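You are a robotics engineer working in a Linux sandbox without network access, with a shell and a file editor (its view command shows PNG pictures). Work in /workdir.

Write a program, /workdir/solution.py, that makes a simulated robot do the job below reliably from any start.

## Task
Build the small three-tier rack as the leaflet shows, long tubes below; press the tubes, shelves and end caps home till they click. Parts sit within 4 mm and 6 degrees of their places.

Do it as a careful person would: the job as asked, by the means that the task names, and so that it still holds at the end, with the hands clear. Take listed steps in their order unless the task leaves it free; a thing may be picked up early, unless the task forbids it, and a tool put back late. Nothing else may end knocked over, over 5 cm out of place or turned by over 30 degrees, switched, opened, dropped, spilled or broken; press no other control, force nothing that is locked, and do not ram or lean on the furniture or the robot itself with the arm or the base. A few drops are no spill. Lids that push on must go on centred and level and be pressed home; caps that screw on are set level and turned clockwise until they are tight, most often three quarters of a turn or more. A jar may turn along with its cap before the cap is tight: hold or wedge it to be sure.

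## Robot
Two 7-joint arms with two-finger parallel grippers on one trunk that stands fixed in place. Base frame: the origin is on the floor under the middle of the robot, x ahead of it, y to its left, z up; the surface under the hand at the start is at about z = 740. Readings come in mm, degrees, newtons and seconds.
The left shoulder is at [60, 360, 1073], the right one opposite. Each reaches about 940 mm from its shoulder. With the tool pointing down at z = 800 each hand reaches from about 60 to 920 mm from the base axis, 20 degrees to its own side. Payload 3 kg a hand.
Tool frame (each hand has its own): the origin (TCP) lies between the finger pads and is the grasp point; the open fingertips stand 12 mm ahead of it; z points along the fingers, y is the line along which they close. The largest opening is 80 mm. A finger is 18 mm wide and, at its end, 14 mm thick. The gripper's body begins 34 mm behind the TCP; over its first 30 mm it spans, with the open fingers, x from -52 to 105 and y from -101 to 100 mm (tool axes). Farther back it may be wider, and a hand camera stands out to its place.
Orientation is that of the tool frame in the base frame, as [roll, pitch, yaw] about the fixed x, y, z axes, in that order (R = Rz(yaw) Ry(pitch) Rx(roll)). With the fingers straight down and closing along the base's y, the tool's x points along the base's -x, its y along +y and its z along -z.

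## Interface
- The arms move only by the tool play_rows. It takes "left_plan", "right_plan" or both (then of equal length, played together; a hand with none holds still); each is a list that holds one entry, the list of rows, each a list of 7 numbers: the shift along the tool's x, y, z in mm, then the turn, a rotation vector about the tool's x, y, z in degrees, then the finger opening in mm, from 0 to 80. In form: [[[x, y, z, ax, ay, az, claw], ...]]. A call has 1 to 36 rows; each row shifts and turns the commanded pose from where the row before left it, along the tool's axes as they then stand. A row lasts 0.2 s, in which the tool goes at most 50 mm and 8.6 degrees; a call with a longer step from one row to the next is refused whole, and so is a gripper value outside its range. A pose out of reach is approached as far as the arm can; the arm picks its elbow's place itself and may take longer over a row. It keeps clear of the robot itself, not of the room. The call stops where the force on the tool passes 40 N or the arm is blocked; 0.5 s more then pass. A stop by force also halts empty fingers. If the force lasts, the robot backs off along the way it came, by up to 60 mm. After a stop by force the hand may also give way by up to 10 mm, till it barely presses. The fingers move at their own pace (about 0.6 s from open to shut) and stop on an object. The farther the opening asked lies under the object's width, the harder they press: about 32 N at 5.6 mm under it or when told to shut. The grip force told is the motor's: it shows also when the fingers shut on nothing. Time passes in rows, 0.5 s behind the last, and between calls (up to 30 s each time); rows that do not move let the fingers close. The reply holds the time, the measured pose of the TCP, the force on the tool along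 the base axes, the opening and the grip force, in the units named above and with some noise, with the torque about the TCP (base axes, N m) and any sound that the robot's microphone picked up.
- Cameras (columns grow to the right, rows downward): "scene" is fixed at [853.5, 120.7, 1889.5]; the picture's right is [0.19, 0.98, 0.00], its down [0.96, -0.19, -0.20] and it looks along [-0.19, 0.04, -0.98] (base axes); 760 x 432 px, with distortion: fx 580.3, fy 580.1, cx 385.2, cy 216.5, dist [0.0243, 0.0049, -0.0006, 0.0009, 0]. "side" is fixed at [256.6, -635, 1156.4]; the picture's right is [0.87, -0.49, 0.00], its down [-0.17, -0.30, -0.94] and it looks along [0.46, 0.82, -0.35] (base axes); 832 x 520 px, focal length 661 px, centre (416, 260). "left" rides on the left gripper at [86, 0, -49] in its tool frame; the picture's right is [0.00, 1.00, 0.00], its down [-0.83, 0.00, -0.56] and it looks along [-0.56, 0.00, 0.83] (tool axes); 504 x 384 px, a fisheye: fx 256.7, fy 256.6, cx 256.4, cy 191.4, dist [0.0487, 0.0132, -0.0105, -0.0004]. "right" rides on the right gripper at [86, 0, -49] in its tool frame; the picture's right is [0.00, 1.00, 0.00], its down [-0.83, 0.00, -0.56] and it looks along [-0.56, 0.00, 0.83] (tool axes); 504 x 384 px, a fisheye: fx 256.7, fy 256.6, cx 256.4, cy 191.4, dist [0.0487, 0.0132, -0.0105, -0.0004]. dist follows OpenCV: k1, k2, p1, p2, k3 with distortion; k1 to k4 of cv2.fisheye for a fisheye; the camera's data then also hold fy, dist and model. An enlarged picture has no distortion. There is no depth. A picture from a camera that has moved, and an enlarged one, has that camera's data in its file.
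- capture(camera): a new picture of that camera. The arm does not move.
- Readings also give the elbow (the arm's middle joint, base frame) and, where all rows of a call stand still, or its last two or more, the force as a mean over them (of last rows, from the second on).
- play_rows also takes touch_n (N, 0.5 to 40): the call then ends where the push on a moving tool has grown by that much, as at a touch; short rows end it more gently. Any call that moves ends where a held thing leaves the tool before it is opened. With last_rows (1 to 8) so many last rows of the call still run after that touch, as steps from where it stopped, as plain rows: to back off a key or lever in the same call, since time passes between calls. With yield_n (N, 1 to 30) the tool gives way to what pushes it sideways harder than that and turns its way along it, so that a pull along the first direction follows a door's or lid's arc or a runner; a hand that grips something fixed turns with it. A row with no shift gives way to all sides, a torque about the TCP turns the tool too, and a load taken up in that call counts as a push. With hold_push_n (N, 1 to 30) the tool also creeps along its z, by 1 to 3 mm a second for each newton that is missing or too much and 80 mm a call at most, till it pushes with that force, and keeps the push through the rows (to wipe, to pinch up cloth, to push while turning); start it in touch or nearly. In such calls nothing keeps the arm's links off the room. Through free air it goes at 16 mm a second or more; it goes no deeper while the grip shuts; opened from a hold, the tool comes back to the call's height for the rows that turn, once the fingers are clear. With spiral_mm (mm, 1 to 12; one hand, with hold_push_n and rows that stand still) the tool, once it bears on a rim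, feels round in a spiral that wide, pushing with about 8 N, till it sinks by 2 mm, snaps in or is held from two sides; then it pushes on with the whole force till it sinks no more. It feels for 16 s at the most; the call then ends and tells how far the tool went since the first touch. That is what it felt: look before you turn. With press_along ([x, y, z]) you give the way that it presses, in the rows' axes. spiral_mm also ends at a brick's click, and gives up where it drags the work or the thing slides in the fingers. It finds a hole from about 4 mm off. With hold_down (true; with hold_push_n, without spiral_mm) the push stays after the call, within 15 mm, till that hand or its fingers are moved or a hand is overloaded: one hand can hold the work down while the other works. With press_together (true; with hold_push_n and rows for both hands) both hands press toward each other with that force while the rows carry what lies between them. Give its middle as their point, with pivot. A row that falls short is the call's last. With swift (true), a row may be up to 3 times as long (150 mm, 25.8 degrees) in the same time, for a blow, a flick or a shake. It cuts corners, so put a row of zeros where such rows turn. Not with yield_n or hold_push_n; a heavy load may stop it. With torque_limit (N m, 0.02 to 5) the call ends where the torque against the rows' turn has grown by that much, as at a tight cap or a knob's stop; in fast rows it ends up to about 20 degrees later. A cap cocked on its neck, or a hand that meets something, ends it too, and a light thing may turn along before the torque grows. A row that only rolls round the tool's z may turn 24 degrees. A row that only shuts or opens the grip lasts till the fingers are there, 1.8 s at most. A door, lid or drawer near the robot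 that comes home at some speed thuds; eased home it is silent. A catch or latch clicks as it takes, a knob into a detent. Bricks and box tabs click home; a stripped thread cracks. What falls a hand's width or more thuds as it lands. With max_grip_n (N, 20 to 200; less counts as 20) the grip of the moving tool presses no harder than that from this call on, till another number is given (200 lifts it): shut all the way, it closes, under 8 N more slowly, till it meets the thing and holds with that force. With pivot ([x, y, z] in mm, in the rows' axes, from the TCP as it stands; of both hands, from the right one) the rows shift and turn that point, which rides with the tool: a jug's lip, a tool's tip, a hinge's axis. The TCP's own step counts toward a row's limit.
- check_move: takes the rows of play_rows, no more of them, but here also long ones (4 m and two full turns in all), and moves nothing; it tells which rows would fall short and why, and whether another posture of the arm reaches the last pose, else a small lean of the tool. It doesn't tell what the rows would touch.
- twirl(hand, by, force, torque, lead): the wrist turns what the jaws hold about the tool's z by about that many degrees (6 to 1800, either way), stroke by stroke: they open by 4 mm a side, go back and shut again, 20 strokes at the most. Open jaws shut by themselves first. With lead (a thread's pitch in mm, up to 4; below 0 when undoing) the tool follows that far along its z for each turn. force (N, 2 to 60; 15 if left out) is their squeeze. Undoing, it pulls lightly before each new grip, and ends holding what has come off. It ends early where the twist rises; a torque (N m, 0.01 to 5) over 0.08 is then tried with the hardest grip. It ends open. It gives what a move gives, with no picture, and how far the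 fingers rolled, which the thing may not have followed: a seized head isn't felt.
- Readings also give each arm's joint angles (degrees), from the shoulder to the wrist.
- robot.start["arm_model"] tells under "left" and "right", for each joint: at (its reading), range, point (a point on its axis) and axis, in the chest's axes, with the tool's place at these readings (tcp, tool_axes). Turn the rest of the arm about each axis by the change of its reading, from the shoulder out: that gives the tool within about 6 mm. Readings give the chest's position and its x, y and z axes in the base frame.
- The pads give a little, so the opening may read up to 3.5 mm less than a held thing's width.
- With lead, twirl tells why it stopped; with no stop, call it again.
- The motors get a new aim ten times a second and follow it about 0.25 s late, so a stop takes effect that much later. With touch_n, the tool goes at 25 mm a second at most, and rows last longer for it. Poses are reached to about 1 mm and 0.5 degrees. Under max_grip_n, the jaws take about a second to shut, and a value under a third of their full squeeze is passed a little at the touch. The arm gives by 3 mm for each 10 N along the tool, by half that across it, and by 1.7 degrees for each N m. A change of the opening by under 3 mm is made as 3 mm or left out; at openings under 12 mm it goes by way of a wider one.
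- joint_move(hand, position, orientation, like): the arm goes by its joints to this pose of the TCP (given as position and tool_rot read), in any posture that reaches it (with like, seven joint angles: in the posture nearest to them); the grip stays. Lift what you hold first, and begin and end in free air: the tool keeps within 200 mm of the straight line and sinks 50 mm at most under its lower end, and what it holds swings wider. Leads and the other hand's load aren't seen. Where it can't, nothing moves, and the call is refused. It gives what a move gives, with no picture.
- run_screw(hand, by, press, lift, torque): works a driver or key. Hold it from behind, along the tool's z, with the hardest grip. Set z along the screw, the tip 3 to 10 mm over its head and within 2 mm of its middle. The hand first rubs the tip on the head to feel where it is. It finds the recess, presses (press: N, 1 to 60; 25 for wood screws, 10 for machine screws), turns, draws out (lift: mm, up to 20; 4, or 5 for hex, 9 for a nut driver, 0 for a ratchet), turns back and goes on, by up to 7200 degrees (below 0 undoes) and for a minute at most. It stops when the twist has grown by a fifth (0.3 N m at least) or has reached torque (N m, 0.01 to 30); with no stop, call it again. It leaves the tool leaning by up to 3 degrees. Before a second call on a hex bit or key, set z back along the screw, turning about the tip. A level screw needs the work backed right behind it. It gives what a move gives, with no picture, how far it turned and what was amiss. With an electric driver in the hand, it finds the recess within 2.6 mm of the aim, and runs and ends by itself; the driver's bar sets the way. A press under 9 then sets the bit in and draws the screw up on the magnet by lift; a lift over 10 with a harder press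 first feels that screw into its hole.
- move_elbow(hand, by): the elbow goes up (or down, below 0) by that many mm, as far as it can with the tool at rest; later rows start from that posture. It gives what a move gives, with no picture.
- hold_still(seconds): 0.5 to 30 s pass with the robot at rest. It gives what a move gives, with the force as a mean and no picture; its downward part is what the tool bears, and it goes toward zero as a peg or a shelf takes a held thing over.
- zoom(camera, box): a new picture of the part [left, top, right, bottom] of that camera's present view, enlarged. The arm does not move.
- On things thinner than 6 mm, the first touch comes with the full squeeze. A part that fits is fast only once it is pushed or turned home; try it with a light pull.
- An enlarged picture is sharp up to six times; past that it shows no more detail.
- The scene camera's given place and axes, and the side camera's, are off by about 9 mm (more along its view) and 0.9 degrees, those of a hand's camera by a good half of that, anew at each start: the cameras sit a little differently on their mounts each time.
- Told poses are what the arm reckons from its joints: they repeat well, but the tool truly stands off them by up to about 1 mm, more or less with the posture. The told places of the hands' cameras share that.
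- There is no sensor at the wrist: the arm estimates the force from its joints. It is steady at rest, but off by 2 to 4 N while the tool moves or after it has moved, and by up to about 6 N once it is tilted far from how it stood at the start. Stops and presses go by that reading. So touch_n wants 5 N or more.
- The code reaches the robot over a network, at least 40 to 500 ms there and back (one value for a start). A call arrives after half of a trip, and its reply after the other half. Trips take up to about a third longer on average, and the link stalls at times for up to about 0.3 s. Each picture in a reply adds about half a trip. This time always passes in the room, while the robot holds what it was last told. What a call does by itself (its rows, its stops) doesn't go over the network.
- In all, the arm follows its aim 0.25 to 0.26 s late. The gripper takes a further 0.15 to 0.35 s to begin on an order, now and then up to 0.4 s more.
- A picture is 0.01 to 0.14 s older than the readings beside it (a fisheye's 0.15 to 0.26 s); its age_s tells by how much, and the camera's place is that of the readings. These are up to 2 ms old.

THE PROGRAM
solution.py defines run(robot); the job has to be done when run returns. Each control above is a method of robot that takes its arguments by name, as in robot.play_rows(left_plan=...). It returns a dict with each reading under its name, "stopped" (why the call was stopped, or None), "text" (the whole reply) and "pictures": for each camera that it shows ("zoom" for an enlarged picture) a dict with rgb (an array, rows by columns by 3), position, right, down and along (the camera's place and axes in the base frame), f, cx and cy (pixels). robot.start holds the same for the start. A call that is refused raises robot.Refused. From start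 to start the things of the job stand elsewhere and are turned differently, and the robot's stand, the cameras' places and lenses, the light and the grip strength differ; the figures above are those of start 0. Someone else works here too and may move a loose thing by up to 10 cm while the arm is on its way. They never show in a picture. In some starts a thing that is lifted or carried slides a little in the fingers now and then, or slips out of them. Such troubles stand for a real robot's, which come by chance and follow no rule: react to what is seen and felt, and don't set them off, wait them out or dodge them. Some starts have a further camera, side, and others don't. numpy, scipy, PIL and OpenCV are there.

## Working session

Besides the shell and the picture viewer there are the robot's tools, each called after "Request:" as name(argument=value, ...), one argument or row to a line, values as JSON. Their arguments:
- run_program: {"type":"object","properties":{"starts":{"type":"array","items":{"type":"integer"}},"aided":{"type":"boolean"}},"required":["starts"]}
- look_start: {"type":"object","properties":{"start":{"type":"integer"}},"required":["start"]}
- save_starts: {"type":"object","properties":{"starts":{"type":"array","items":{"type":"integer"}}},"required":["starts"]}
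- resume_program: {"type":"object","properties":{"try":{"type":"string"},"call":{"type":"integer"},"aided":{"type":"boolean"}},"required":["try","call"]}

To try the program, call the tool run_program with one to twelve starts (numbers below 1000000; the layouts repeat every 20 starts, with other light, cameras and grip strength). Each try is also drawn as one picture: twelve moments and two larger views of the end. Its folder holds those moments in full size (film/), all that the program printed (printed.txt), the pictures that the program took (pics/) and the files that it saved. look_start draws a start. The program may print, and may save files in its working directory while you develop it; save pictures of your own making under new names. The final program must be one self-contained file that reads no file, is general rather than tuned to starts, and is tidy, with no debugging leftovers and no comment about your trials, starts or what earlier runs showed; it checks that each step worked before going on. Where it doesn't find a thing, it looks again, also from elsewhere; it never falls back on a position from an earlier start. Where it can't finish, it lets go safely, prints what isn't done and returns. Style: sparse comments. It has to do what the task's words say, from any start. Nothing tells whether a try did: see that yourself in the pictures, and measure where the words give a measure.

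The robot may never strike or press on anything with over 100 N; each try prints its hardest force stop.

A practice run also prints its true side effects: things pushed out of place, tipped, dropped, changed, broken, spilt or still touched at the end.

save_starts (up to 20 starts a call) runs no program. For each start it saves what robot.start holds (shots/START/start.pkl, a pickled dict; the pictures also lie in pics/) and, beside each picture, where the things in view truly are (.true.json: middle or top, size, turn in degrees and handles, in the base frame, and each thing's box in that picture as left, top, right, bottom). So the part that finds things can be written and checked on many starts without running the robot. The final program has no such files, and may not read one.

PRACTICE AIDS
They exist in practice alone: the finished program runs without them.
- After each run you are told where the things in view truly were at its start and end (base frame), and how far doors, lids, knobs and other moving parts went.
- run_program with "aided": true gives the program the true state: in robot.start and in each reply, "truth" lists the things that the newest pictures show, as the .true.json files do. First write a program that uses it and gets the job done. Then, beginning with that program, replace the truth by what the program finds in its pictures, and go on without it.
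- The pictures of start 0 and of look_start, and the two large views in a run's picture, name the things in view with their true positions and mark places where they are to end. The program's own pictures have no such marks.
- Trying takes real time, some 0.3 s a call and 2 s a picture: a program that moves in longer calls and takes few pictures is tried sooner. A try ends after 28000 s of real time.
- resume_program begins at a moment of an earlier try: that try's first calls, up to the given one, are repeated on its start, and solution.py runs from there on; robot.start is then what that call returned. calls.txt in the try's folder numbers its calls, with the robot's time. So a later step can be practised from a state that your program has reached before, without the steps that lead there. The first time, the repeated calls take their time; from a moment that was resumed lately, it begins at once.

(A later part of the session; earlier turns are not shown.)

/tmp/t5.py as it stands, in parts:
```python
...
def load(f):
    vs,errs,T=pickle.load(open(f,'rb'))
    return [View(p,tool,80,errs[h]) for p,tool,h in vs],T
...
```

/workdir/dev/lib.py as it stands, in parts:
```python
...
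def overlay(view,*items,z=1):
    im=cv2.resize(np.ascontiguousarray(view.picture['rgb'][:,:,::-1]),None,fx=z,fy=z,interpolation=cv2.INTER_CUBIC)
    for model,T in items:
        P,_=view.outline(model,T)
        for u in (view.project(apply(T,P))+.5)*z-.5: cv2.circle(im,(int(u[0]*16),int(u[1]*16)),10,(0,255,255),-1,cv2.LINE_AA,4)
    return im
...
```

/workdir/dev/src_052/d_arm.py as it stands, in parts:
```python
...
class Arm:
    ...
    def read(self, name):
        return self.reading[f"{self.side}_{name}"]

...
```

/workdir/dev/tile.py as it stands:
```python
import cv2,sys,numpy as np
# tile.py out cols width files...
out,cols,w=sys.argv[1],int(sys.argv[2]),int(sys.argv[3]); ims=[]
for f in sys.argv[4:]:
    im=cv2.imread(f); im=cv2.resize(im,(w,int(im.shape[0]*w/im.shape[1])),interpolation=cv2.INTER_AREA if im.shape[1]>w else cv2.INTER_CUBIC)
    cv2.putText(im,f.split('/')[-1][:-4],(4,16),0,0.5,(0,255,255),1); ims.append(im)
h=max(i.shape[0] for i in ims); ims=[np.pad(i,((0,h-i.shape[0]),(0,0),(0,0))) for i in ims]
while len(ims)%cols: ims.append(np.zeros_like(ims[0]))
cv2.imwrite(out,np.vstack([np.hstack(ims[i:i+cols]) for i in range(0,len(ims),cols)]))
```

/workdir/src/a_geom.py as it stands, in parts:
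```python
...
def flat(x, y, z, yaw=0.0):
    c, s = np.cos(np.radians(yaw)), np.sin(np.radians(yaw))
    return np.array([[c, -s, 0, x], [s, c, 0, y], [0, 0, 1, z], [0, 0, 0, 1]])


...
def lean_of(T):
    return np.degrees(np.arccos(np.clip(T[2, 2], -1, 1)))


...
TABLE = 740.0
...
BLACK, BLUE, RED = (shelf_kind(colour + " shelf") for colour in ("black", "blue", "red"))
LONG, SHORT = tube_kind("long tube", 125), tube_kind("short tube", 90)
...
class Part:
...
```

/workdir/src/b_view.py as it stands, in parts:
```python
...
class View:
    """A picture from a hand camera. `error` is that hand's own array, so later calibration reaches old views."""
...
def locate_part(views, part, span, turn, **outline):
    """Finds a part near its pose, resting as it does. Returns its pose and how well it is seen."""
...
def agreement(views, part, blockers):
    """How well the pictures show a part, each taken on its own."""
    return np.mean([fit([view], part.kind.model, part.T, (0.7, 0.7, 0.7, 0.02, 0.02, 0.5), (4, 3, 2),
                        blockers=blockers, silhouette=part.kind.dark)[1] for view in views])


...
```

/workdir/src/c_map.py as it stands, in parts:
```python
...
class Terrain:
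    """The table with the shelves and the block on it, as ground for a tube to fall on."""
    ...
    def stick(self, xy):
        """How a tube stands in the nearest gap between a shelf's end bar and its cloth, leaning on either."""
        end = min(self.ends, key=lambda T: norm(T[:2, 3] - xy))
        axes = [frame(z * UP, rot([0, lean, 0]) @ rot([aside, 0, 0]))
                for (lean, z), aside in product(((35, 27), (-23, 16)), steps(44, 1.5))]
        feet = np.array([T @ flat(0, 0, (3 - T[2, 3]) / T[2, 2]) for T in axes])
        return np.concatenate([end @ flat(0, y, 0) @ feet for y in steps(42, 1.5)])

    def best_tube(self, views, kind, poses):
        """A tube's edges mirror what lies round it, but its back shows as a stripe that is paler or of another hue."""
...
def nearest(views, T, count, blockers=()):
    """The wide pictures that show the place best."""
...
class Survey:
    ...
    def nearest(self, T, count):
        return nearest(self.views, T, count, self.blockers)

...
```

```bash
cd /workdir; grep -n -E "fallen tube|INSPECT|PICK|gripped|TROUBLE|met some|rack " runs/056_start233/log.txt | head -70; nproc; uptime
```

```text
5:[533|464] rack 0.68 [493.46 -48.66 740.02] -89.67 [4.46 4.34 0.02]
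55:[609|544] rack 0.7 [487.94 -53.33 740.05] -89.97 [-5.52 -4.67  0.05]
82:[664|601] rack 0.68 [487.82 -53.12 740.06] -90.02 [-0.13  0.21  0.06]
110:[691|632] INSPECT long tube 0.09 [ 700.25 -126.65] 0 91.96 T[ 10.7 -51.4  -0.5] tilt 0/0.0 dyaw 0
114:[702|641] INSPECT long tube 0.08 [700.67 -79.63] 0 91.96 T[ 10.3 -98.4  -0.5] tilt 0/0.0 dyaw 0
124:[717|655] INSPECT long tube 0.22 [432.82   8.49] 0 0.0 T[ 34.2  47.5 -33.5] tilt 35/0.0 dyaw -80
131:[737|673] INSPECT long tube 0.28 [440.5 -10.9] 0 -0.0 T[ 26.5  66.9 -33.5] tilt 35/0.0 dyaw -80
137:[754|687] INSPECT long tube 0.2 [428.72  28.95] 0 -0.0 T[38.3 27.  -9.5] tilt 35/0.0 dyaw -80
138:[754|688] fallen tube 0.22
139:[754|692] fallen tube 0.28
143:[770|704] INSPECT long tube 0.29 [483.92  59.39] 109 176.0 T[-16.9  -3.4  26.3] tilt 35/109.0 dyaw -76
149:[787|719] INSPECT long tube 0.36 [439.5   -2.86] 83 100.6 T[27.5 58.9 16.1] tilt 35/83.0 dyaw -1
153:[826|753] rack 0.7 [487.79 -53.07 740.07] -89.94 [-0.03  0.05  0.07]
180:[849|783] INSPECT long tube 0.29 [476.52 582.74] 98 156.76 -
190:[862|797] INSPECT long tube 0.24 [431.44  37.99] 0 0.0 T[ 35.6  18.  -33.5] tilt 35/0.0 dyaw -80
191:[862|797] fallen tube 0.22
192:[862|802] fallen tube 0.28
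197:[883|818] INSPECT long tube 0.38 [439.06  -5.46] 83 101.4 T[27.9 61.5 16.3] tilt 35/83.0 dyaw -1
201:[898|831] INSPECT long tube 0.29 [483.91  59.52] 109 176.0 T[-16.9  -3.5  26.3] tilt 35/109.0 dyaw -76
207:[944|875] rack 0.7 [487.7  -52.91 740.08] -90.01 [-0.09  0.16  0.08]
237:[944|895] fallen tube 0.22
238:[944|899] fallen tube 0.28
240:[944|899] PICK long tube right [439.06  -5.46] 5.78 101.4 8.0  
241:[980|923] gripped 0.0 0.18
242:[982|924] TROUBLE the fingers missed the long tube
246:[1026|968] rack 0.71 [487.88 -53.53 740.06] -89.97 [ 0.19 -0.62  0.06]
275:[1054|997] INSPECT long tube 0.07 [699.7  -79.59] 0 91.99 T[ 11.3 -98.4  -0.5] tilt 0/0.0 dyaw 0
279:[1064|1004] INSPECT long tube 0.12 [ 701.48 -126.71] 0 91.99 T[  9.5 -51.3  -0.5] tilt 0/0.0 dyaw 0
290:[1081|1014] INSPECT long tube 0.25 [431.37   9.2 ] 0 -0.0 T[35.6 46.8 -9.5] tilt 35/0.0 dyaw -80
291:[1081|1015] fallen tube 0.2
292:[1081|1019] fallen tube 0.29
298:[1103|1037] INSPECT long tube 0.37 [438.52  -4.26] 83 101.8 T[28.5 60.3 16.3] tilt 35/83.0 dyaw -2
303:[1121|1051] INSPECT long tube 0.29 [482.09  45.59] 81 168.0 T[-15.1  10.4  16.4] tilt 35/81.0 dyaw -68
307:[1162|1092] rack 0.68 [488.01 -53.05 740.05] -89.85 [0.12 0.48 0.05]
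340:[1196|1134] INSPECT long tube 0.23 [435.39  50.84] 0 0.0 T[ 31.6   5.2 -33.5] tilt 35/0.0 dyaw -80
344:[1206|1144] INSPECT long tube 0.29 [432.59  22.22] 0 -0.0 T[ 34.4  33.8 -33.5] tilt 35/0.0 dyaw -80
345:[1206|1144] fallen tube 0.22
346:[1206|1149] fallen tube 0.3
352:[1230|1170] INSPECT long tube 0.38 [439.06  -5.46] 83 101.4 T[27.9 61.5 16.3] tilt 35/83.0 dyaw -1
358:[1247|1187] INSPECT long tube 0.29 [482.98  47.86] 82 166.8 T[-16.    8.1  15.2] tilt 35/82.0 dyaw -67
363:[1289|1233] rack 0.69 [488.02 -53.08 740.06] -89.85 [ 0.01 -0.03  0.06]
396:[1321|1277] INSPECT long tube 0.23 [444.11  58.23] 0 -0.0 T[ 22.9  -2.2 -33.5] tilt 35/0.0 dyaw -80
397:[1321|1278] fallen tube 0.22
398:[1321|1283] fallen tube 0.3
400:[1321|1283] PICK long tube right [439.06  -5.46] 5.87 101.4 8.0  
402:[1343|1301] gripped 0.0 0.18
403:[1345|1303] TROUBLE the fingers missed the long tube
407:[1390|1354] rack 0.68 [487.5  -53.35 740.06] -90.04 [-0.52 -0.27  0.06]
437:[1421|1393] INSPECT long tube 0.11 [ 701.11 -126.78] 0 92.06 T[  9.9 -51.2  -0.5] tilt 0/0.0 dyaw -0
441:[1431|1405] INSPECT long tube 0.07 [700.26 -79.38] 0 92.06 T[ 10.7 -98.6  -0.5] tilt 0/0.0 dyaw -0
452:[1448|1422] INSPECT long tube 0.25 [431.82   9.92] 0 0.0 T[ 35.2  46.1 -33.5] tilt 35/0.0 dyaw -80
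453:[1448|1423] fallen tube 0.21
454:[1448|1429] fallen tube 0.29
460:[1473|1453] INSPECT long tube 0.36 [438.31  -3.07] 83 101.8 T[28.7 59.1 16.3] tilt 35/83.0 dyaw -2
464:[1488|1469] INSPECT long tube 0.29 [484.08  61.92] 108 178.4 T[-17.1  -5.9  27.4] tilt 35/108.0 dyaw -78
468:[1530|1516] rack 0.7 [487.44 -52.91 740.06] -89.94 [-0.06  0.44  0.06]
503:[1564|1562] INSPECT long tube 0.27 [433.85  18.39] 0 0.0 T[ 33.1  37.6 -33.5] tilt 35/0.0 dyaw -80
507:[1574|1571] INSPECT long tube 0.25 [434.92  37.39] 0 0.0 T[ 32.1  18.6 -33.5] tilt 35/0.0 dyaw -80
508:[1574|1572] fallen tube 0.22
509:[1574|1578] fallen tube 0.28
514:[1598|1595] INSPECT long tube 0.39 [439.06  -5.46] 83 101.4 T[27.9 61.5 16.3] tilt 35/83.0 dyaw -1
519:[1612|1608] INSPECT long tube 0.29 [484.12  62.52] 108 177.8 T[-17.1  -6.5  27.4] tilt 35/108.0 dyaw -78
524:[1655|1649] rack 0.71 [487.38 -52.82 740.07] -89.98 [-0.06  0.09  0.07]
554:[1655|1666] fallen tube 0.22
555:[1655|1671] fallen tube 0.28
557:[1655|1671] PICK long tube right [439.06  -5.46] 5.74 101.4 8.0  
558:[1689|1692] gripped 0.0 -0.12
559:[1691|1693] TROUBLE the fingers missed the long tube
563:[1734|1735] rack 0.68 [487.69 -53.68 740.07] -89.89 [ 0.31 -0.87  0.07]
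591:[1761|1764] INSPECT long tube 0.08 [ 700.09 -126.62] 0 91.94 T[ 10.9 -51.4  -0.5] tilt 0/0.0 dyaw 0
2
 10:53:15 up 21:32,  0 users,  load average: 0.15, 0.16, 0.17
```

```bash
cd /workdir; ls runs/056_start233 | head -60; ls runs/056_start233 | wc -l; sed -n 1,110p src/z_dev.py; cat dev/lib.py; ls dev; sed -n 120,150p runs/056_start233/log.txt
```

```text
calls.txt
film
film.png
log.txt
o001_rack.jpg
o001_rack.pkl
o002_map.png
o003_cal.jpg
o003_cal.pkl
o004_cal.jpg
o004_cal.pkl
o005_cal.jpg
o005_cal.pkl
o006_cal.jpg
o006_cal.pkl
o007_cal.jpg
o007_cal.pkl
o008_cal.jpg
o008_cal.pkl
o009_cal.jpg
o009_cal.pkl
o010_cal.jpg
o010_cal.pkl
o011_rack.jpg
o011_rack.pkl
o012_map.png
o013_rack.jpg
o013_rack.pkl
o014_inspect.jpg
o014_inspect.pkl
o015_inspect.jpg
o015_inspect.pkl
o016_inspect.jpg
o016_inspect.pkl
o017_inspect.jpg
o017_inspect.pkl
o018_inspect.jpg
o018_inspect.pkl
o019_inspect.jpg
o019_inspect.pkl
o020_inspect.jpg
o020_inspect.pkl
o021_inspect.jpg
o021_inspect.pkl
o022_inspect.jpg
o022_inspect.pkl
o023_inspect.jpg
o023_inspect.pkl
o024_inspect.jpg
o024_inspect.pkl
o025_inspect.jpg
o025_inspect.pkl
o026_inspect.jpg
o026_inspect.pkl
o027_inspect.jpg
o027_inspect.pkl
o028_map.png
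o029_rack.jpg
o029_rack.pkl
o030_inspect.jpg
291

import pickle, time, sys, os
np.set_printoptions(precision=2, suppress=True, linewidth=200)
LOG = open('log.txt', 'w')
T0, COUNT, CLOCK, TRUTH = time.time(), [0], [0], {}
def log(*a): print(f'[{CLOCK[0]:.0f}|{time.time()-T0:.0f}]', *[x if isinstance(x, (str, bool)) else np.round(x, 2) for x in a], flush=True, file=LOG)
def trace(arm, goal, options):
    r = arm.reading; CLOCK[0] = r['time_s']; e = untwist(inv(goal) @ arm.pose)
    extra = {k: v for k, v in r.items() if not k.startswith(('left', 'right', 'chest')) and k not in ('text', 'pictures', 'time_s', 'stopped', 'truth') and not k.startswith(('hardest', 'stops so'))}
    q = arm.read('joint angles')
    if extra or r['stopped'] or norm(e[:3]) > 2.5 or norm(e[3:]) > 1 or abs(q[4]) > 45:
        log('   ..', arm.side, arm.pose[:3, 3], e, arm.read('force'), arm.read('grip_width'), (r['stopped'] or '')[:90], str(extra or '')[:200], str(q) if abs(q[4]) > 45 else '')
def show(view, tag, quality, *items):
    COUNT[0] += 1; im = np.ascontiguousarray(view.picture['rgb'][:, :, ::-1])
    for model, T in items:
        P, _ = view.outline(model, T)
        for u in view.project(apply(T, P)): cv2.circle(im, (int(u[0] * 16), int(u[1] * 16)), 12, (0, 255, 255), -1, cv2.LINE_AA, 4)
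    cv2.putText(im, f'{quality:.2f}', (4, im.shape[0] - 8), 0, .6, (255, 0, 255), 2)
    cv2.imwrite(f'o{COUNT[0]:03d}_{tag}.jpg', im); log('   pic', f'o{COUNT[0]:03d}_{tag}')
    if SAVE: pickle.dump((view.picture, view.tool, view.error.copy(), view.fingers[0][0].lo[1], [T for _, T in items]), open(f'o{COUNT[0]:03d}_{tag}.pkl', 'wb'))
def map_picture(S, room):
    im = np.dstack([S.layer('dark', 26), S.layer('table', 0) * .4 + room.top * .3, S.layer('wood', 24) * .5 + S.layer('red', 24)]) * 255; return np.ascontiguousarray(im.clip(0, 255).astype(np.uint8))
def show_world(job, im):
    w = job.world; COUNT[0] += 1; im = im.copy()
    for p in w.parts + ([w.rack.deck] if w.rack else []):
        c = (apply(p.T, p.kind.box.corners()[[0, 2, 6, 4]])[:, :2] - ORIGIN) / CELL; cv2.polylines(im, [np.int32(c[:, ::-1].round())], True, (255, 255, 255), 1)
    cv2.imwrite(f'o{COUNT[0]:03d}_map.png', im[::-1, ::-1])
    log('WORLD', f'o{COUNT[0]:03d}', str([(p.kind.name[:5], *np.round(p.xy).astype(int).tolist()) for p in w.parts]))
def keep_views(job, views):
    pickle.dump(([(v.picture, v.tool, 0 if v.error is job.arms[0].error else 1) for v in views], [a.error for a in job.arms], TRUTH), open(f'survey{COUNT[0]:03d}.pkl', 'wb'))
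def checkpoint(job, views):
    w = job.world; pickle.dump((w.room.top, [(p.kind.name, p.T) for p in w.parts], TRUTH), open('world.pkl', 'wb'))
    if STOP == 'survey': raise Trouble('checkpoint')
def versus(kind, T, tool=None):
    c = apply(T, [0, 0, kind.height / 2]); ts = [t for t in LAST if all(w in t['name'] for w in kind.name.split())]
    if not ts: return '-'
    t = min(ts, key=lambda t: norm(t['centre'] - c)); d = t['centre'] - c
    if norm(d) > 120: return '-'
    if tool is not None: d = d @ tool[:3, :3]
    return f"T{np.round(d, 1)} tilt {t['tilt']}/{lean_of(T):.1f} dyaw {wrap(t['yaw'] - yaw_of(T), 180):.0f}"
class Spy:
    def __init__(s, r): s.r = r
    def __getattr__(s, k):
        f = getattr(s.r, k)
        if not callable(f) or k == 'Refused': return f
        def g(**a):
            r = f(**a)
            if k in ('capture', 'zoom'):
                for t in r.get('truth') or []: TRUTH[(t['name'], tuple(t['centre']))] = t
                LAST[:] = r.get('truth') or []
            return r
        return g
LAST = []
_run = run
def run(robot):
    try: _run(Spy(robot))
    except Exception:
        import traceback; traceback.print_exc(file=LOG); LOG.flush(); print('CRASH', traceback.format_exc().splitlines()[-1])
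    import resource; log('MEM', resource.getrusage(resource.RUSAGE_SELF).ru_maxrss // 1024, time.process_time())

# practice harness: lets go of a load on purpose to exercise the recovery
def harness():
    rng = np.random.default_rng(); left = [4]
    chance = {CAP: .3, PANEL: .3, LONG: .06, SHORT: .06, BLACK: .2, BLUE: .2, RED: .2}
    _pick, _play = Job.pick, Arm.play
    def pick(self, move):
        move.arm.fuse = None
        if left[0] and move.grip not in TOPPLED.values() and rng.random() < chance[move.part.kind]:
            move.arm.fuse = int(rng.integers(2, 22))
        _pick(self, move)
    def play(self, poses, **options):
        if self.load and getattr(self, 'fuse', None) is not None and 'touch_n' not in options:
            if len(poses) <= self.fuse: self.fuse -= len(poses)
            else:
                k, self.fuse = self.fuse, None; left[0] -= 1; batch = poses[:k + 3]
                rows = [[*map(float, untwist(inv(a) @ b)), 0.0 if i < k else float(self.grip.widths[1] + 6)] for i, (a, b) in enumerate(zip([self.pose] + batch, batch))]
                self.robot.play_rows(**{self.side + '_plan': [rows]})
                self.reading = self.robot.hold_still(seconds=.5)
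                log('DROP', self.load.kind.name, self.pose[:3, 3]); self.pushing_at = None
                return _play(self, [self.pose])
        return _play(self, poses, **options)
    Job.pick, Arm.play = pick, play

def decker():
    rng = np.random.default_rng(); _insert, _step = Job.insert, Job.step
    plan = {int(rng.choice([18, 17, 16, 15])): rng.choice(['deck', 'deck', 'block']), int(rng.choice([11, 10, 9, 8])): rng.choice(['deck', 'deck', 'block'])}
    if rng.random() < .7: plan[int(rng.choice([14, 13]))] = 'deck'
    def insert(self, arm, seat):
        where = plan.pop(len(self.todo), None)
        if where:
            w = self.world; deck, block = w.rack.deck.T, w.of(BLOCK)[0].T
            T = deck @ flat(rng.uniform(-50, 50), rng.uniform(-25, 25), 24) if where == 'deck' else block @ flat(rng.uniform(-70, 70), 0, 26) if where == 'block' else flat(*(deck[:2, 3] * .45 + block[:2, 3] * .55), TABLE)
            held = arm.pose @ arm.load.T
            self.travel(arm, frame(T[:3, 3] + [0, 0, 110 if arm.load.kind is PANEL else rng.uniform(25, 60) + 50 * (where == 'block')] - held[:3, 3]) @ arm.pose)
            log('DROP', arm.load.kind.name, str(where), T[:3, 3])
            if rng.random() < .5 and where == 'deck': arm.follow([arm.pose @ twist([0, 0, 0, 12, 0, 0] if arm.load.kind is PANEL else [0, 0, 0, 0, -14, 0])], rest=1); log('tilted')
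            arm.robot.play_rows(**{arm.side + '_plan': [[[0., 0, 0, 0, 0, 0, 26.]] * 3]}); arm.robot.hold_still(seconds=1.)
            arm.lift(40)
        return _insert(self, arm, seat)
    def step(self):
        if len(self.todo) <= 7: self.todo = []; return
        return _step(self)
    Job.insert, Job.step = insert, step

def shifter():
    _step, at = Job.step, [[14, 13], [7, 6], [4, 3, 2]]
    rng = np.random.default_rng(); at = [int(rng.choice(a)) for a in at]
    def step(self):
        if len(self.todo) in at and not self.to_press:
            at.remove(len(self.todo)); self.just_surveyed = True; log('SHIFT', len(self.todo)); return self.shift_rack()
import sys,pickle,json,glob,time,os
exec(''.join(open(f).read() for f in sorted(glob.glob('/workdir/src/[a-y]_*.py'))))
np.set_printoptions(precision=2,suppress=True,linewidth=180)
VERB=[True]
def log(*a):
    if VERB[0]: print('   ',*[x if isinstance(x,(str,bool)) else np.round(x,2) for x in a])
def show(*a): pass
versus=lambda *a: ''
trace=map_picture=show_world=keep_views=checkpoint=show
def from_pics(d):
    E={k:np.zeros(6) for k in('left','right')}; V=[]; RC=Rotation.from_matrix(np.c_[[0,1,0],[-.8269,0,-.5624],[-.5624,0,.8269]]).as_matrix()
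    for f in sorted(glob.glob(d+'/pics/*.json')):
        side=f.split('_')[-1][:-5]
        if side in E and '/000_' not in f:
            p=json.load(open(f)); p['rgb']=cv2.imread(f[:-5]+'.png')[:,:,::-1].copy()
            V.append(View(p,camera_pose(p)@inv(frame((86,0,-49.4),RC)),80,E[side]))
    return V
def overlay(view,*items,z=1):
    im=cv2.resize(np.ascontiguousarray(view.picture['rgb'][:,:,::-1]),None,fx=z,fy=z,interpolation=cv2.INTER_CUBIC)
    for model,T in items:
        P,_=view.outline(model,T)
        for u in (view.project(apply(T,P))+.5)*z-.5: cv2.circle(im,(int(u[0]*16),int(u[1]*16)),10,(0,255,255),-1,cv2.LINE_AA,4)
    return im
def cases(runs,tag,name):
    """saved (view, T, logline) for pictures of that tag whose log line mentions name"""
    out=[]
    for d in sorted(sum((glob.glob('/workdir/runs/'+r) for r in runs.split()),[])):
        L=open(d+'/log.txt').read().splitlines()
        for i,l in enumerate(L):
            if ' pic o' in l and l.endswith(tag):
                line=L[i-1] if tag=='held' else L[i+1]
                f=d+'/'+l.split()[-1]+'.pkl'
                if name in line and os.path.exists(f):
                    p,tool,err,half,Ts=pickle.load(open(f,'rb')); v=View(p,tool,2*abs(half+15),err); v.file=f[14:-4]; v.after=L[i+1]; out.append((v,Ts[0],line))
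    return out
base.py
build.py
c1.py
c2.py
c3.py
c4.py
c5.py
cache
cal_sets.pkl
cal_sets.py
chk.py
e1.py
e10.py
e11.py
e12.py
e2.py
e3.py
e4.py
e5.py
e6.py
e7.py
e8.py
e9.py
ends.py
ev.sh
final_039.py
final_047.py
final_050.py
final_052.py
g1.py
g2.py
g3.py
lay.py
lg.sh
lib.py
m114.py
m_right.py
mc_moved.py
mk_worlds.py
mock.py
mont.py
moved.py
off.py
ortho.py
resume.py
s_cal.py
s_caps.py
s_slips.py
s_yaw.py
src_042
src_044
src_049
src_050
src_052
st15.py
sub.py
t_blue.py
t_cal.py
t_cal2.py
t_cap.py
t_down.py
t_first.py
t_large.py
t_lean.py
t_lie.py
t_lying.py
t_meet.py
t_mem.py
t_noway.py
t_pol.py
t_pol2.py
t_rack.py
t_rack2.py
t_room.py
t_routes.py
t_routes2.py
t_small.py
t_tube.py
t_tube2.py
t_tube3.py
t_upright.py
tile.py
vis.py
worlds
x1.py
[702|642] small long tube 0 0 [424.  26.] 0.0 0.41 0.42
[702|642] close left 2.26
[717|655]    pic o018_inspect
[717|655]    pic o019_inspect
[717|655] INSPECT long tube 0.22 [432.82   8.49] 0 0.0 T[ 34.2  47.5 -33.5] tilt 35/0.0 dyaw -80
[717|656] close right 2.26
[721|658]    .. left [ 390.3  390.9 1127.5] [-0.3  0.9  2.5  0.5  0.1  0.1] [-0.5 -2.8 -0.5] 30.0   
[721|659]    straight left [ 26.7 -46.5 -25.7 147.2 -18.4  77.1  12.5] 1.0 [-0.4  -0.49  0.8  -0.2   0.1   0.1 ]
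[727|665]    straight right [  7.3   3.3  35.7 131.7  -2.5  45.6  40.9] -0.9 [ 0.04 -0.6  -0.1   0.   -0.1  -0.1 ]
[737|673]    pic o020_inspect
[737|673]    pic o021_inspect
[737|673] INSPECT long tube 0.28 [440.5 -10.9] 0 -0.0 T[ 26.5  66.9 -33.5] tilt 35/0.0 dyaw -80
[737|673] close left 2.26
[741|676]    .. right [ 391.  -391.5 1127.8] [-1.  -1.5  2.2 -0.3  0.2  0. ] [ 0.2  0.7 -1.2] 30.0   
[745|680]    straight left [ 22.8   2.5  19.8 136.   -1.2  41.4 -38.6] 1.1 [ 0.76  0.31 -0.3   0.   -0.1  -0.  ]
[754|687]    pic o022_inspect
[754|687]    pic o023_inspect
[754|687] INSPECT long tube 0.2 [428.72  28.95] 0 -0.0 T[38.3 27.  -9.5] tilt 35/0.0 dyaw -80
[754|688] fallen tube 0.22
[754|692] fallen tube 0.28
[754|693] close left 2.26
[770|704]    pic o024_inspect
[770|704]    pic o025_inspect
[770|704] INSPECT long tube 0.29 [483.92  59.39] 109 176.0 T[-16.9  -3.4  26.3] tilt 35/109.0 dyaw -76
[770|704] close right 2.26
[774|709]    straight left [ 24.5 -46.2 -23.8 147.4 -17.3  76.9  11.6] -3.5 [-0.4 -0.2  0.2 -0.1  0.1  0.1]
[779|712]    straight right [ 24.5   9.   16.2 133.7  -4.4  37.7  42.6] 4.4 [-0.   0.2  0.1 -0.2 -0.1  0. ]
[787|719]    pic o026_inspect
[787|719]    pic o027_inspect
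[787|719] INSPECT long tube 0.36 [439.5   -2.86] 83 100.6 T[27.5 58.9 16.1] tilt 35/83.0 dyaw -1
[787|719] WORLD o028 [('red s', 455, 475), ('blue ', 734, 474), ('tube ', 685, -155), ('side ', 431, -279), ('side ', 634, 380), ('side ', 471, 272), ('side ', 724, -323), ('end c', 669, 235), ('end c', 531, 170), ('end c', 470, 176), ('end c', 579, -323), ('short', 662, -180), ('short', 660, -132), ('short', 664, -228), ('short', 659, -84), ('long ', 710, -178), ('long ', 712, -226)]
```

```bash
cd /workdir; ls runs/056_start233/survey*; cd runs/056_start233; python3 ../../dev/tile.py /tmp/t.png 3 1500 o018_inspect.jpg o019_inspect.jpg o024_inspect.jpg o025_inspect.jpg o026_inspect.jpg o027_inspect.jpg; python3 - <<'E'
import pickle,glob
f=sorted(glob.glob('survey*.pkl'))[-1]
v,e,T=pickle.load(open(f,'rb'))
for k,t in T.items():
    if 'long' in k[0]: print(t)
E
```

```text
runs/056_start233/survey000.pkl
runs/056_start233/survey010.pkl
runs/056_start233/survey012.pkl
runs/056_start233/survey028.pkl
runs/056_start233/survey038.pkl
runs/056_start233/survey040.pkl
runs/056_start233/survey052.pkl
runs/056_start233/survey062.pkl
runs/056_start233/survey066.pkl
runs/056_start233/survey078.pkl
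runs/056_start233/survey088.pkl
runs/056_start233/survey090.pkl
runs/056_start233/survey102.pkl
runs/056_start233/survey110.pkl
runs/056_start233/survey114.pkl
runs/056_start233/survey128.pkl
runs/056_start233/survey138.pkl
{'name': 'long rack tube', 'centre': [467.0, 56.0, 793.0], 'size': [10.0, 10.0, 125.0], 'yaw': -80.0, 'tilt': 35, 'foot_top_z': [739.0, 848.0]}
{'name': 'long rack tube', 'centre': [541.0, 52.0, 827.0], 'size': [10.0, 10.0, 125.0], 'yaw': -101.0, 'tilt': 0, 'foot_top_z': [764.0, 889.0]}
{'name': 'long rack tube', 'centre': [711.0, -178.0, 807.0], 'size': [10.0, 10.0, 125.0], 'yaw': -88.0, 'tilt': 0, 'foot_top_z': [745.0, 870.0]}
{'name': 'long rack tube', 'centre': [712.0, -226.0, 807.0], 'size': [10.0, 10.0, 125.0], 'yaw': -88.0, 'tilt': 0, 'foot_top_z': [745.0, 870.0]}
```

View /tmp/t.png

```text
read_image /tmp/t.png failed: ret.returncode=1, ret.stderr=b'convert: the picture is 4500x3000 pixels; each side may be at most 4096\n'
```

```bash
cd /workdir/runs/056_start233; python3 ../../dev/tile.py /tmp/t.png 3 500 o018_inspect.jpg o019_inspect.jpg o024_inspect.jpg o025_inspect.jpg o026_inspect.jpg o027_inspect.jpg
```

```text
(no output)
```

View /tmp/t.png

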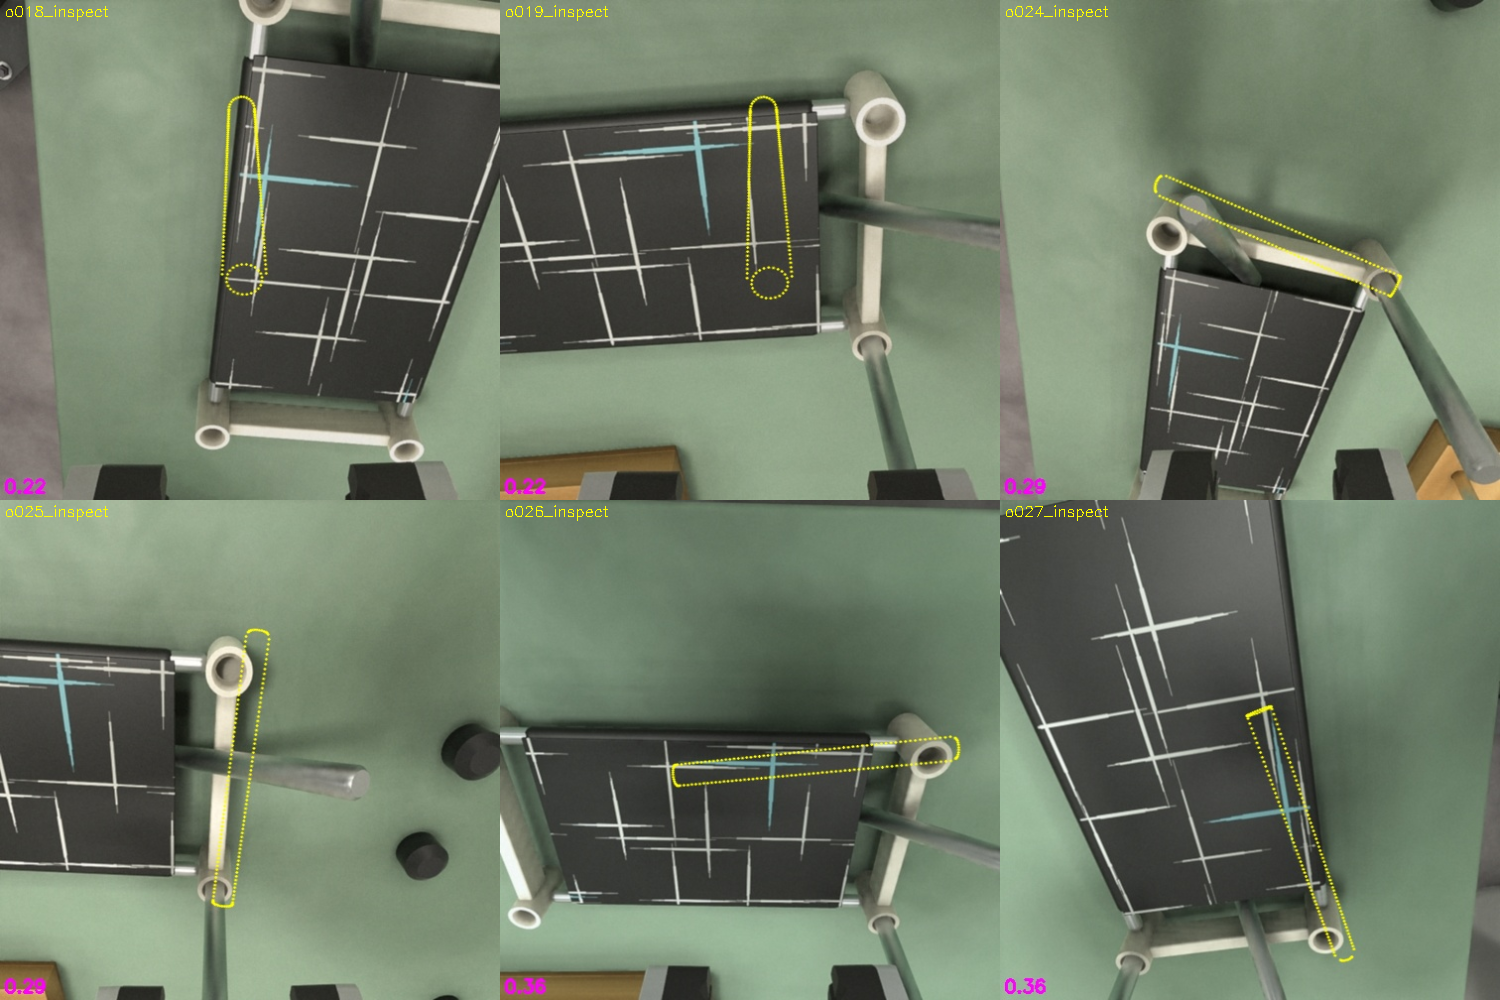

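```bash
cd /workdir; cat > dev/t_stick.py <<'E'
exec(open('/workdir/dev/lib.py').read())
d='/workdir/runs/056_start233/'
def V(n):
    p,tool,err,half,Ts=pickle.load(open(d+n+'.pkl','rb')); return View(p,tool,2*abs(half+15),err)
deck=Part(BLACK,flat(487.8,-53.1,TABLE,-90))
ter=Terrain([deck])
t0=time.time()
for pair in (('o024_inspect','o025_inspect'),('o026_inspect','o027_inspect'),('o018_inspect','o019_inspect')):
    vs=[V(n) for n in pair]
    part,q=ter.best_tube(vs,LONG,ter.stick(np.array([445,50])))
    print(pair,q,part.middle,lean_of(part.T),part.T[:3,2],part.propped)
    T,q=locate_part(vs,part,12,10,blockers=deck.model); p=Part(LONG,T)
    print('  fit',q,p.middle,lean_of(T),T[:3,2],agreement(vs,p,deck.model),agreement(vs,part,deck.model))
    if pair[0].startswith('o024'): cv2.imwrite('/tmp/t.png',np.hstack([overlay(v,(LONG.model,T)) for v in vs]))
for f in ('survey012','survey028','survey038'):
    vv,E,_=pickle.load(open(d+f+'.pkl','rb')); vs=[View(p,t,30,E[k]) for p,t,k in vv]
    near=nearest(vs,flat(445,50,TABLE),3)
    part,q=ter.best_tube(near,LONG,ter.stick(np.array([445,50])))
    print(f,q,part.middle,lean_of(part.T),part.T[:3,2])
print(time.time()-t0)
E
OMP_NUM_THREADS=1 python3 dev/t_stick.py; sed -n '/^class Part/,/^class [A-OQ-Z]/p' src/a_geom.py; sed -n '/^def locate_part/,/^def [a-km-z]/p' src/b_view.py; sed -n '/^def agreement/,/^def [b-z]/p' src/b_view.py
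```

```text
('o024_inspect', 'o025_inspect') 0.2301302 [468.24  56.95 792.78] 37.20105283668248 [-0.23  0.56  0.8 ] True
  fit 0.7879305481910706 [466.99  54.64 794.25] 34.80442146515882 [-0.23  0.52  0.82] 0.7898765206336975 0.2602684199810028
('o026_inspect', 'o027_inspect') 0.26930752 [469.61  24.29 790.41] 40.65799903946965 [-0.57 -0.32  0.76] True
  fit 0.27682697772979736 [465.98  21.93 792.66] 38.905343521036365 [-0.52 -0.35  0.78] 0.2734817788004875 0.14330673962831497
('o018_inspect', 'o019_inspect') 0.1706801 [495.08  48.1  780.14] 53.54495417942391 [-0.69  0.42  0.59] True
  fit 0.12858615815639496 [495.01  48.08 780.7 ] 53.90159017495509 [-0.69  0.41  0.59] 0.11471495032310486 0.10516109317541122
survey012 0.2226122 [468.5   57.64 793.76] 35.69405359174973 [-0.13  0.57  0.81]
survey028 0.21836308 [489.08  48.1  780.14] 53.54495417942391 [-0.69  0.42  0.59]
survey038 0.21836308 [489.08  48.1  780.14] 53.54495417942391 [-0.69  0.42  0.59]
2.393203020095825
class Part:
    kind: Kind
    T: np.ndarray

    @property
    def middle(self):
        return apply(self.T, UP * self.kind.height / 2)

    @property
    def xy(self):
        return self.middle[:2]

    @property
    def lean(self):
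        return round(lean_of(self.T))

    @property
    def propped(self):
        """Whether it is a shelf or tube that leans on something and can still be taken the usual way."""
        return self.kind in SHELVES + TUBES and 0 < self.lean < 55

    @property
    def toppled(self):
        return self.lean > 0 and not self.propped

    @property
    def rolls(self):
        return self.kind in TUBES and self.toppled

    @property
    def stand(self):
        """The level pose under a part that rests."""
        return self.T @ inv(resting(self.kind, self.lean))

    @property
    def model(self):
        return placed(self.kind.model, self.T)

    @property
    def surface(self):
        return apply(self.T, self.kind.surface)

    def at_rest(self, floor):
        """The part as it is likely to stand or lie once let go; all but a cap look the same upside down."""
        axis = self.T[:3, 2] * (1 if self.kind is CAP or self.T[2, 2] > 0 else -1)
        if axis[2] > 0.7:
            return Part(self.kind, flat(*self.xy, floor, yaw_of(self.T)))
        return Part(self.kind, flat(*self.xy, floor, np.degrees(np.arctan2(axis[1], axis[0]))) @ resting(self.kind, 90))

    def near(self, other, distance):
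        return self.kind is other.kind and norm(self.xy - other.xy) < distance


def models(parts):
    return [solid for part in parts for solid in part.model]

def locate_part(views, part, span, turn, **outline):
    """Finds a part near its pose, resting as it does. Returns its pose and how well it is seen."""
    if part.propped:
        return likeliest(fit(views, part.kind.model, part.T, [span / 3] * 3 + [turn / 2] * 3, reaches, **outline)
                         for reaches in ((16, 12, 8, 6, 4, 3, 2, 2), (8, 6, 4, 3, 2, 2), (4, 3, 2, 2)))
    rest, stand = resting(part.kind, part.lean), part.stand
    turn *= part.kind not in ROUND or part.lean % 180 != 0
    T, quality = locate(views, placed(part.kind.model, rest), stand, span, turn, silhouette=part.kind.dark, **outline)
    return flat(*T[:2, 3], stand[2, 3], yaw_of(T)) @ rest, quality


def agreement(views, part, blockers):
def agreement(views, part, blockers):
    """How well the pictures show a part, each taken on its own."""
    return np.mean([fit([view], part.kind.model, part.T, (0.7, 0.7, 0.7, 0.02, 0.02, 0.5), (4, 3, 2),
                        blockers=blockers, silhouette=part.kind.dark)[1] for view in views])


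def solve_mounting(sightings, T, error):
```

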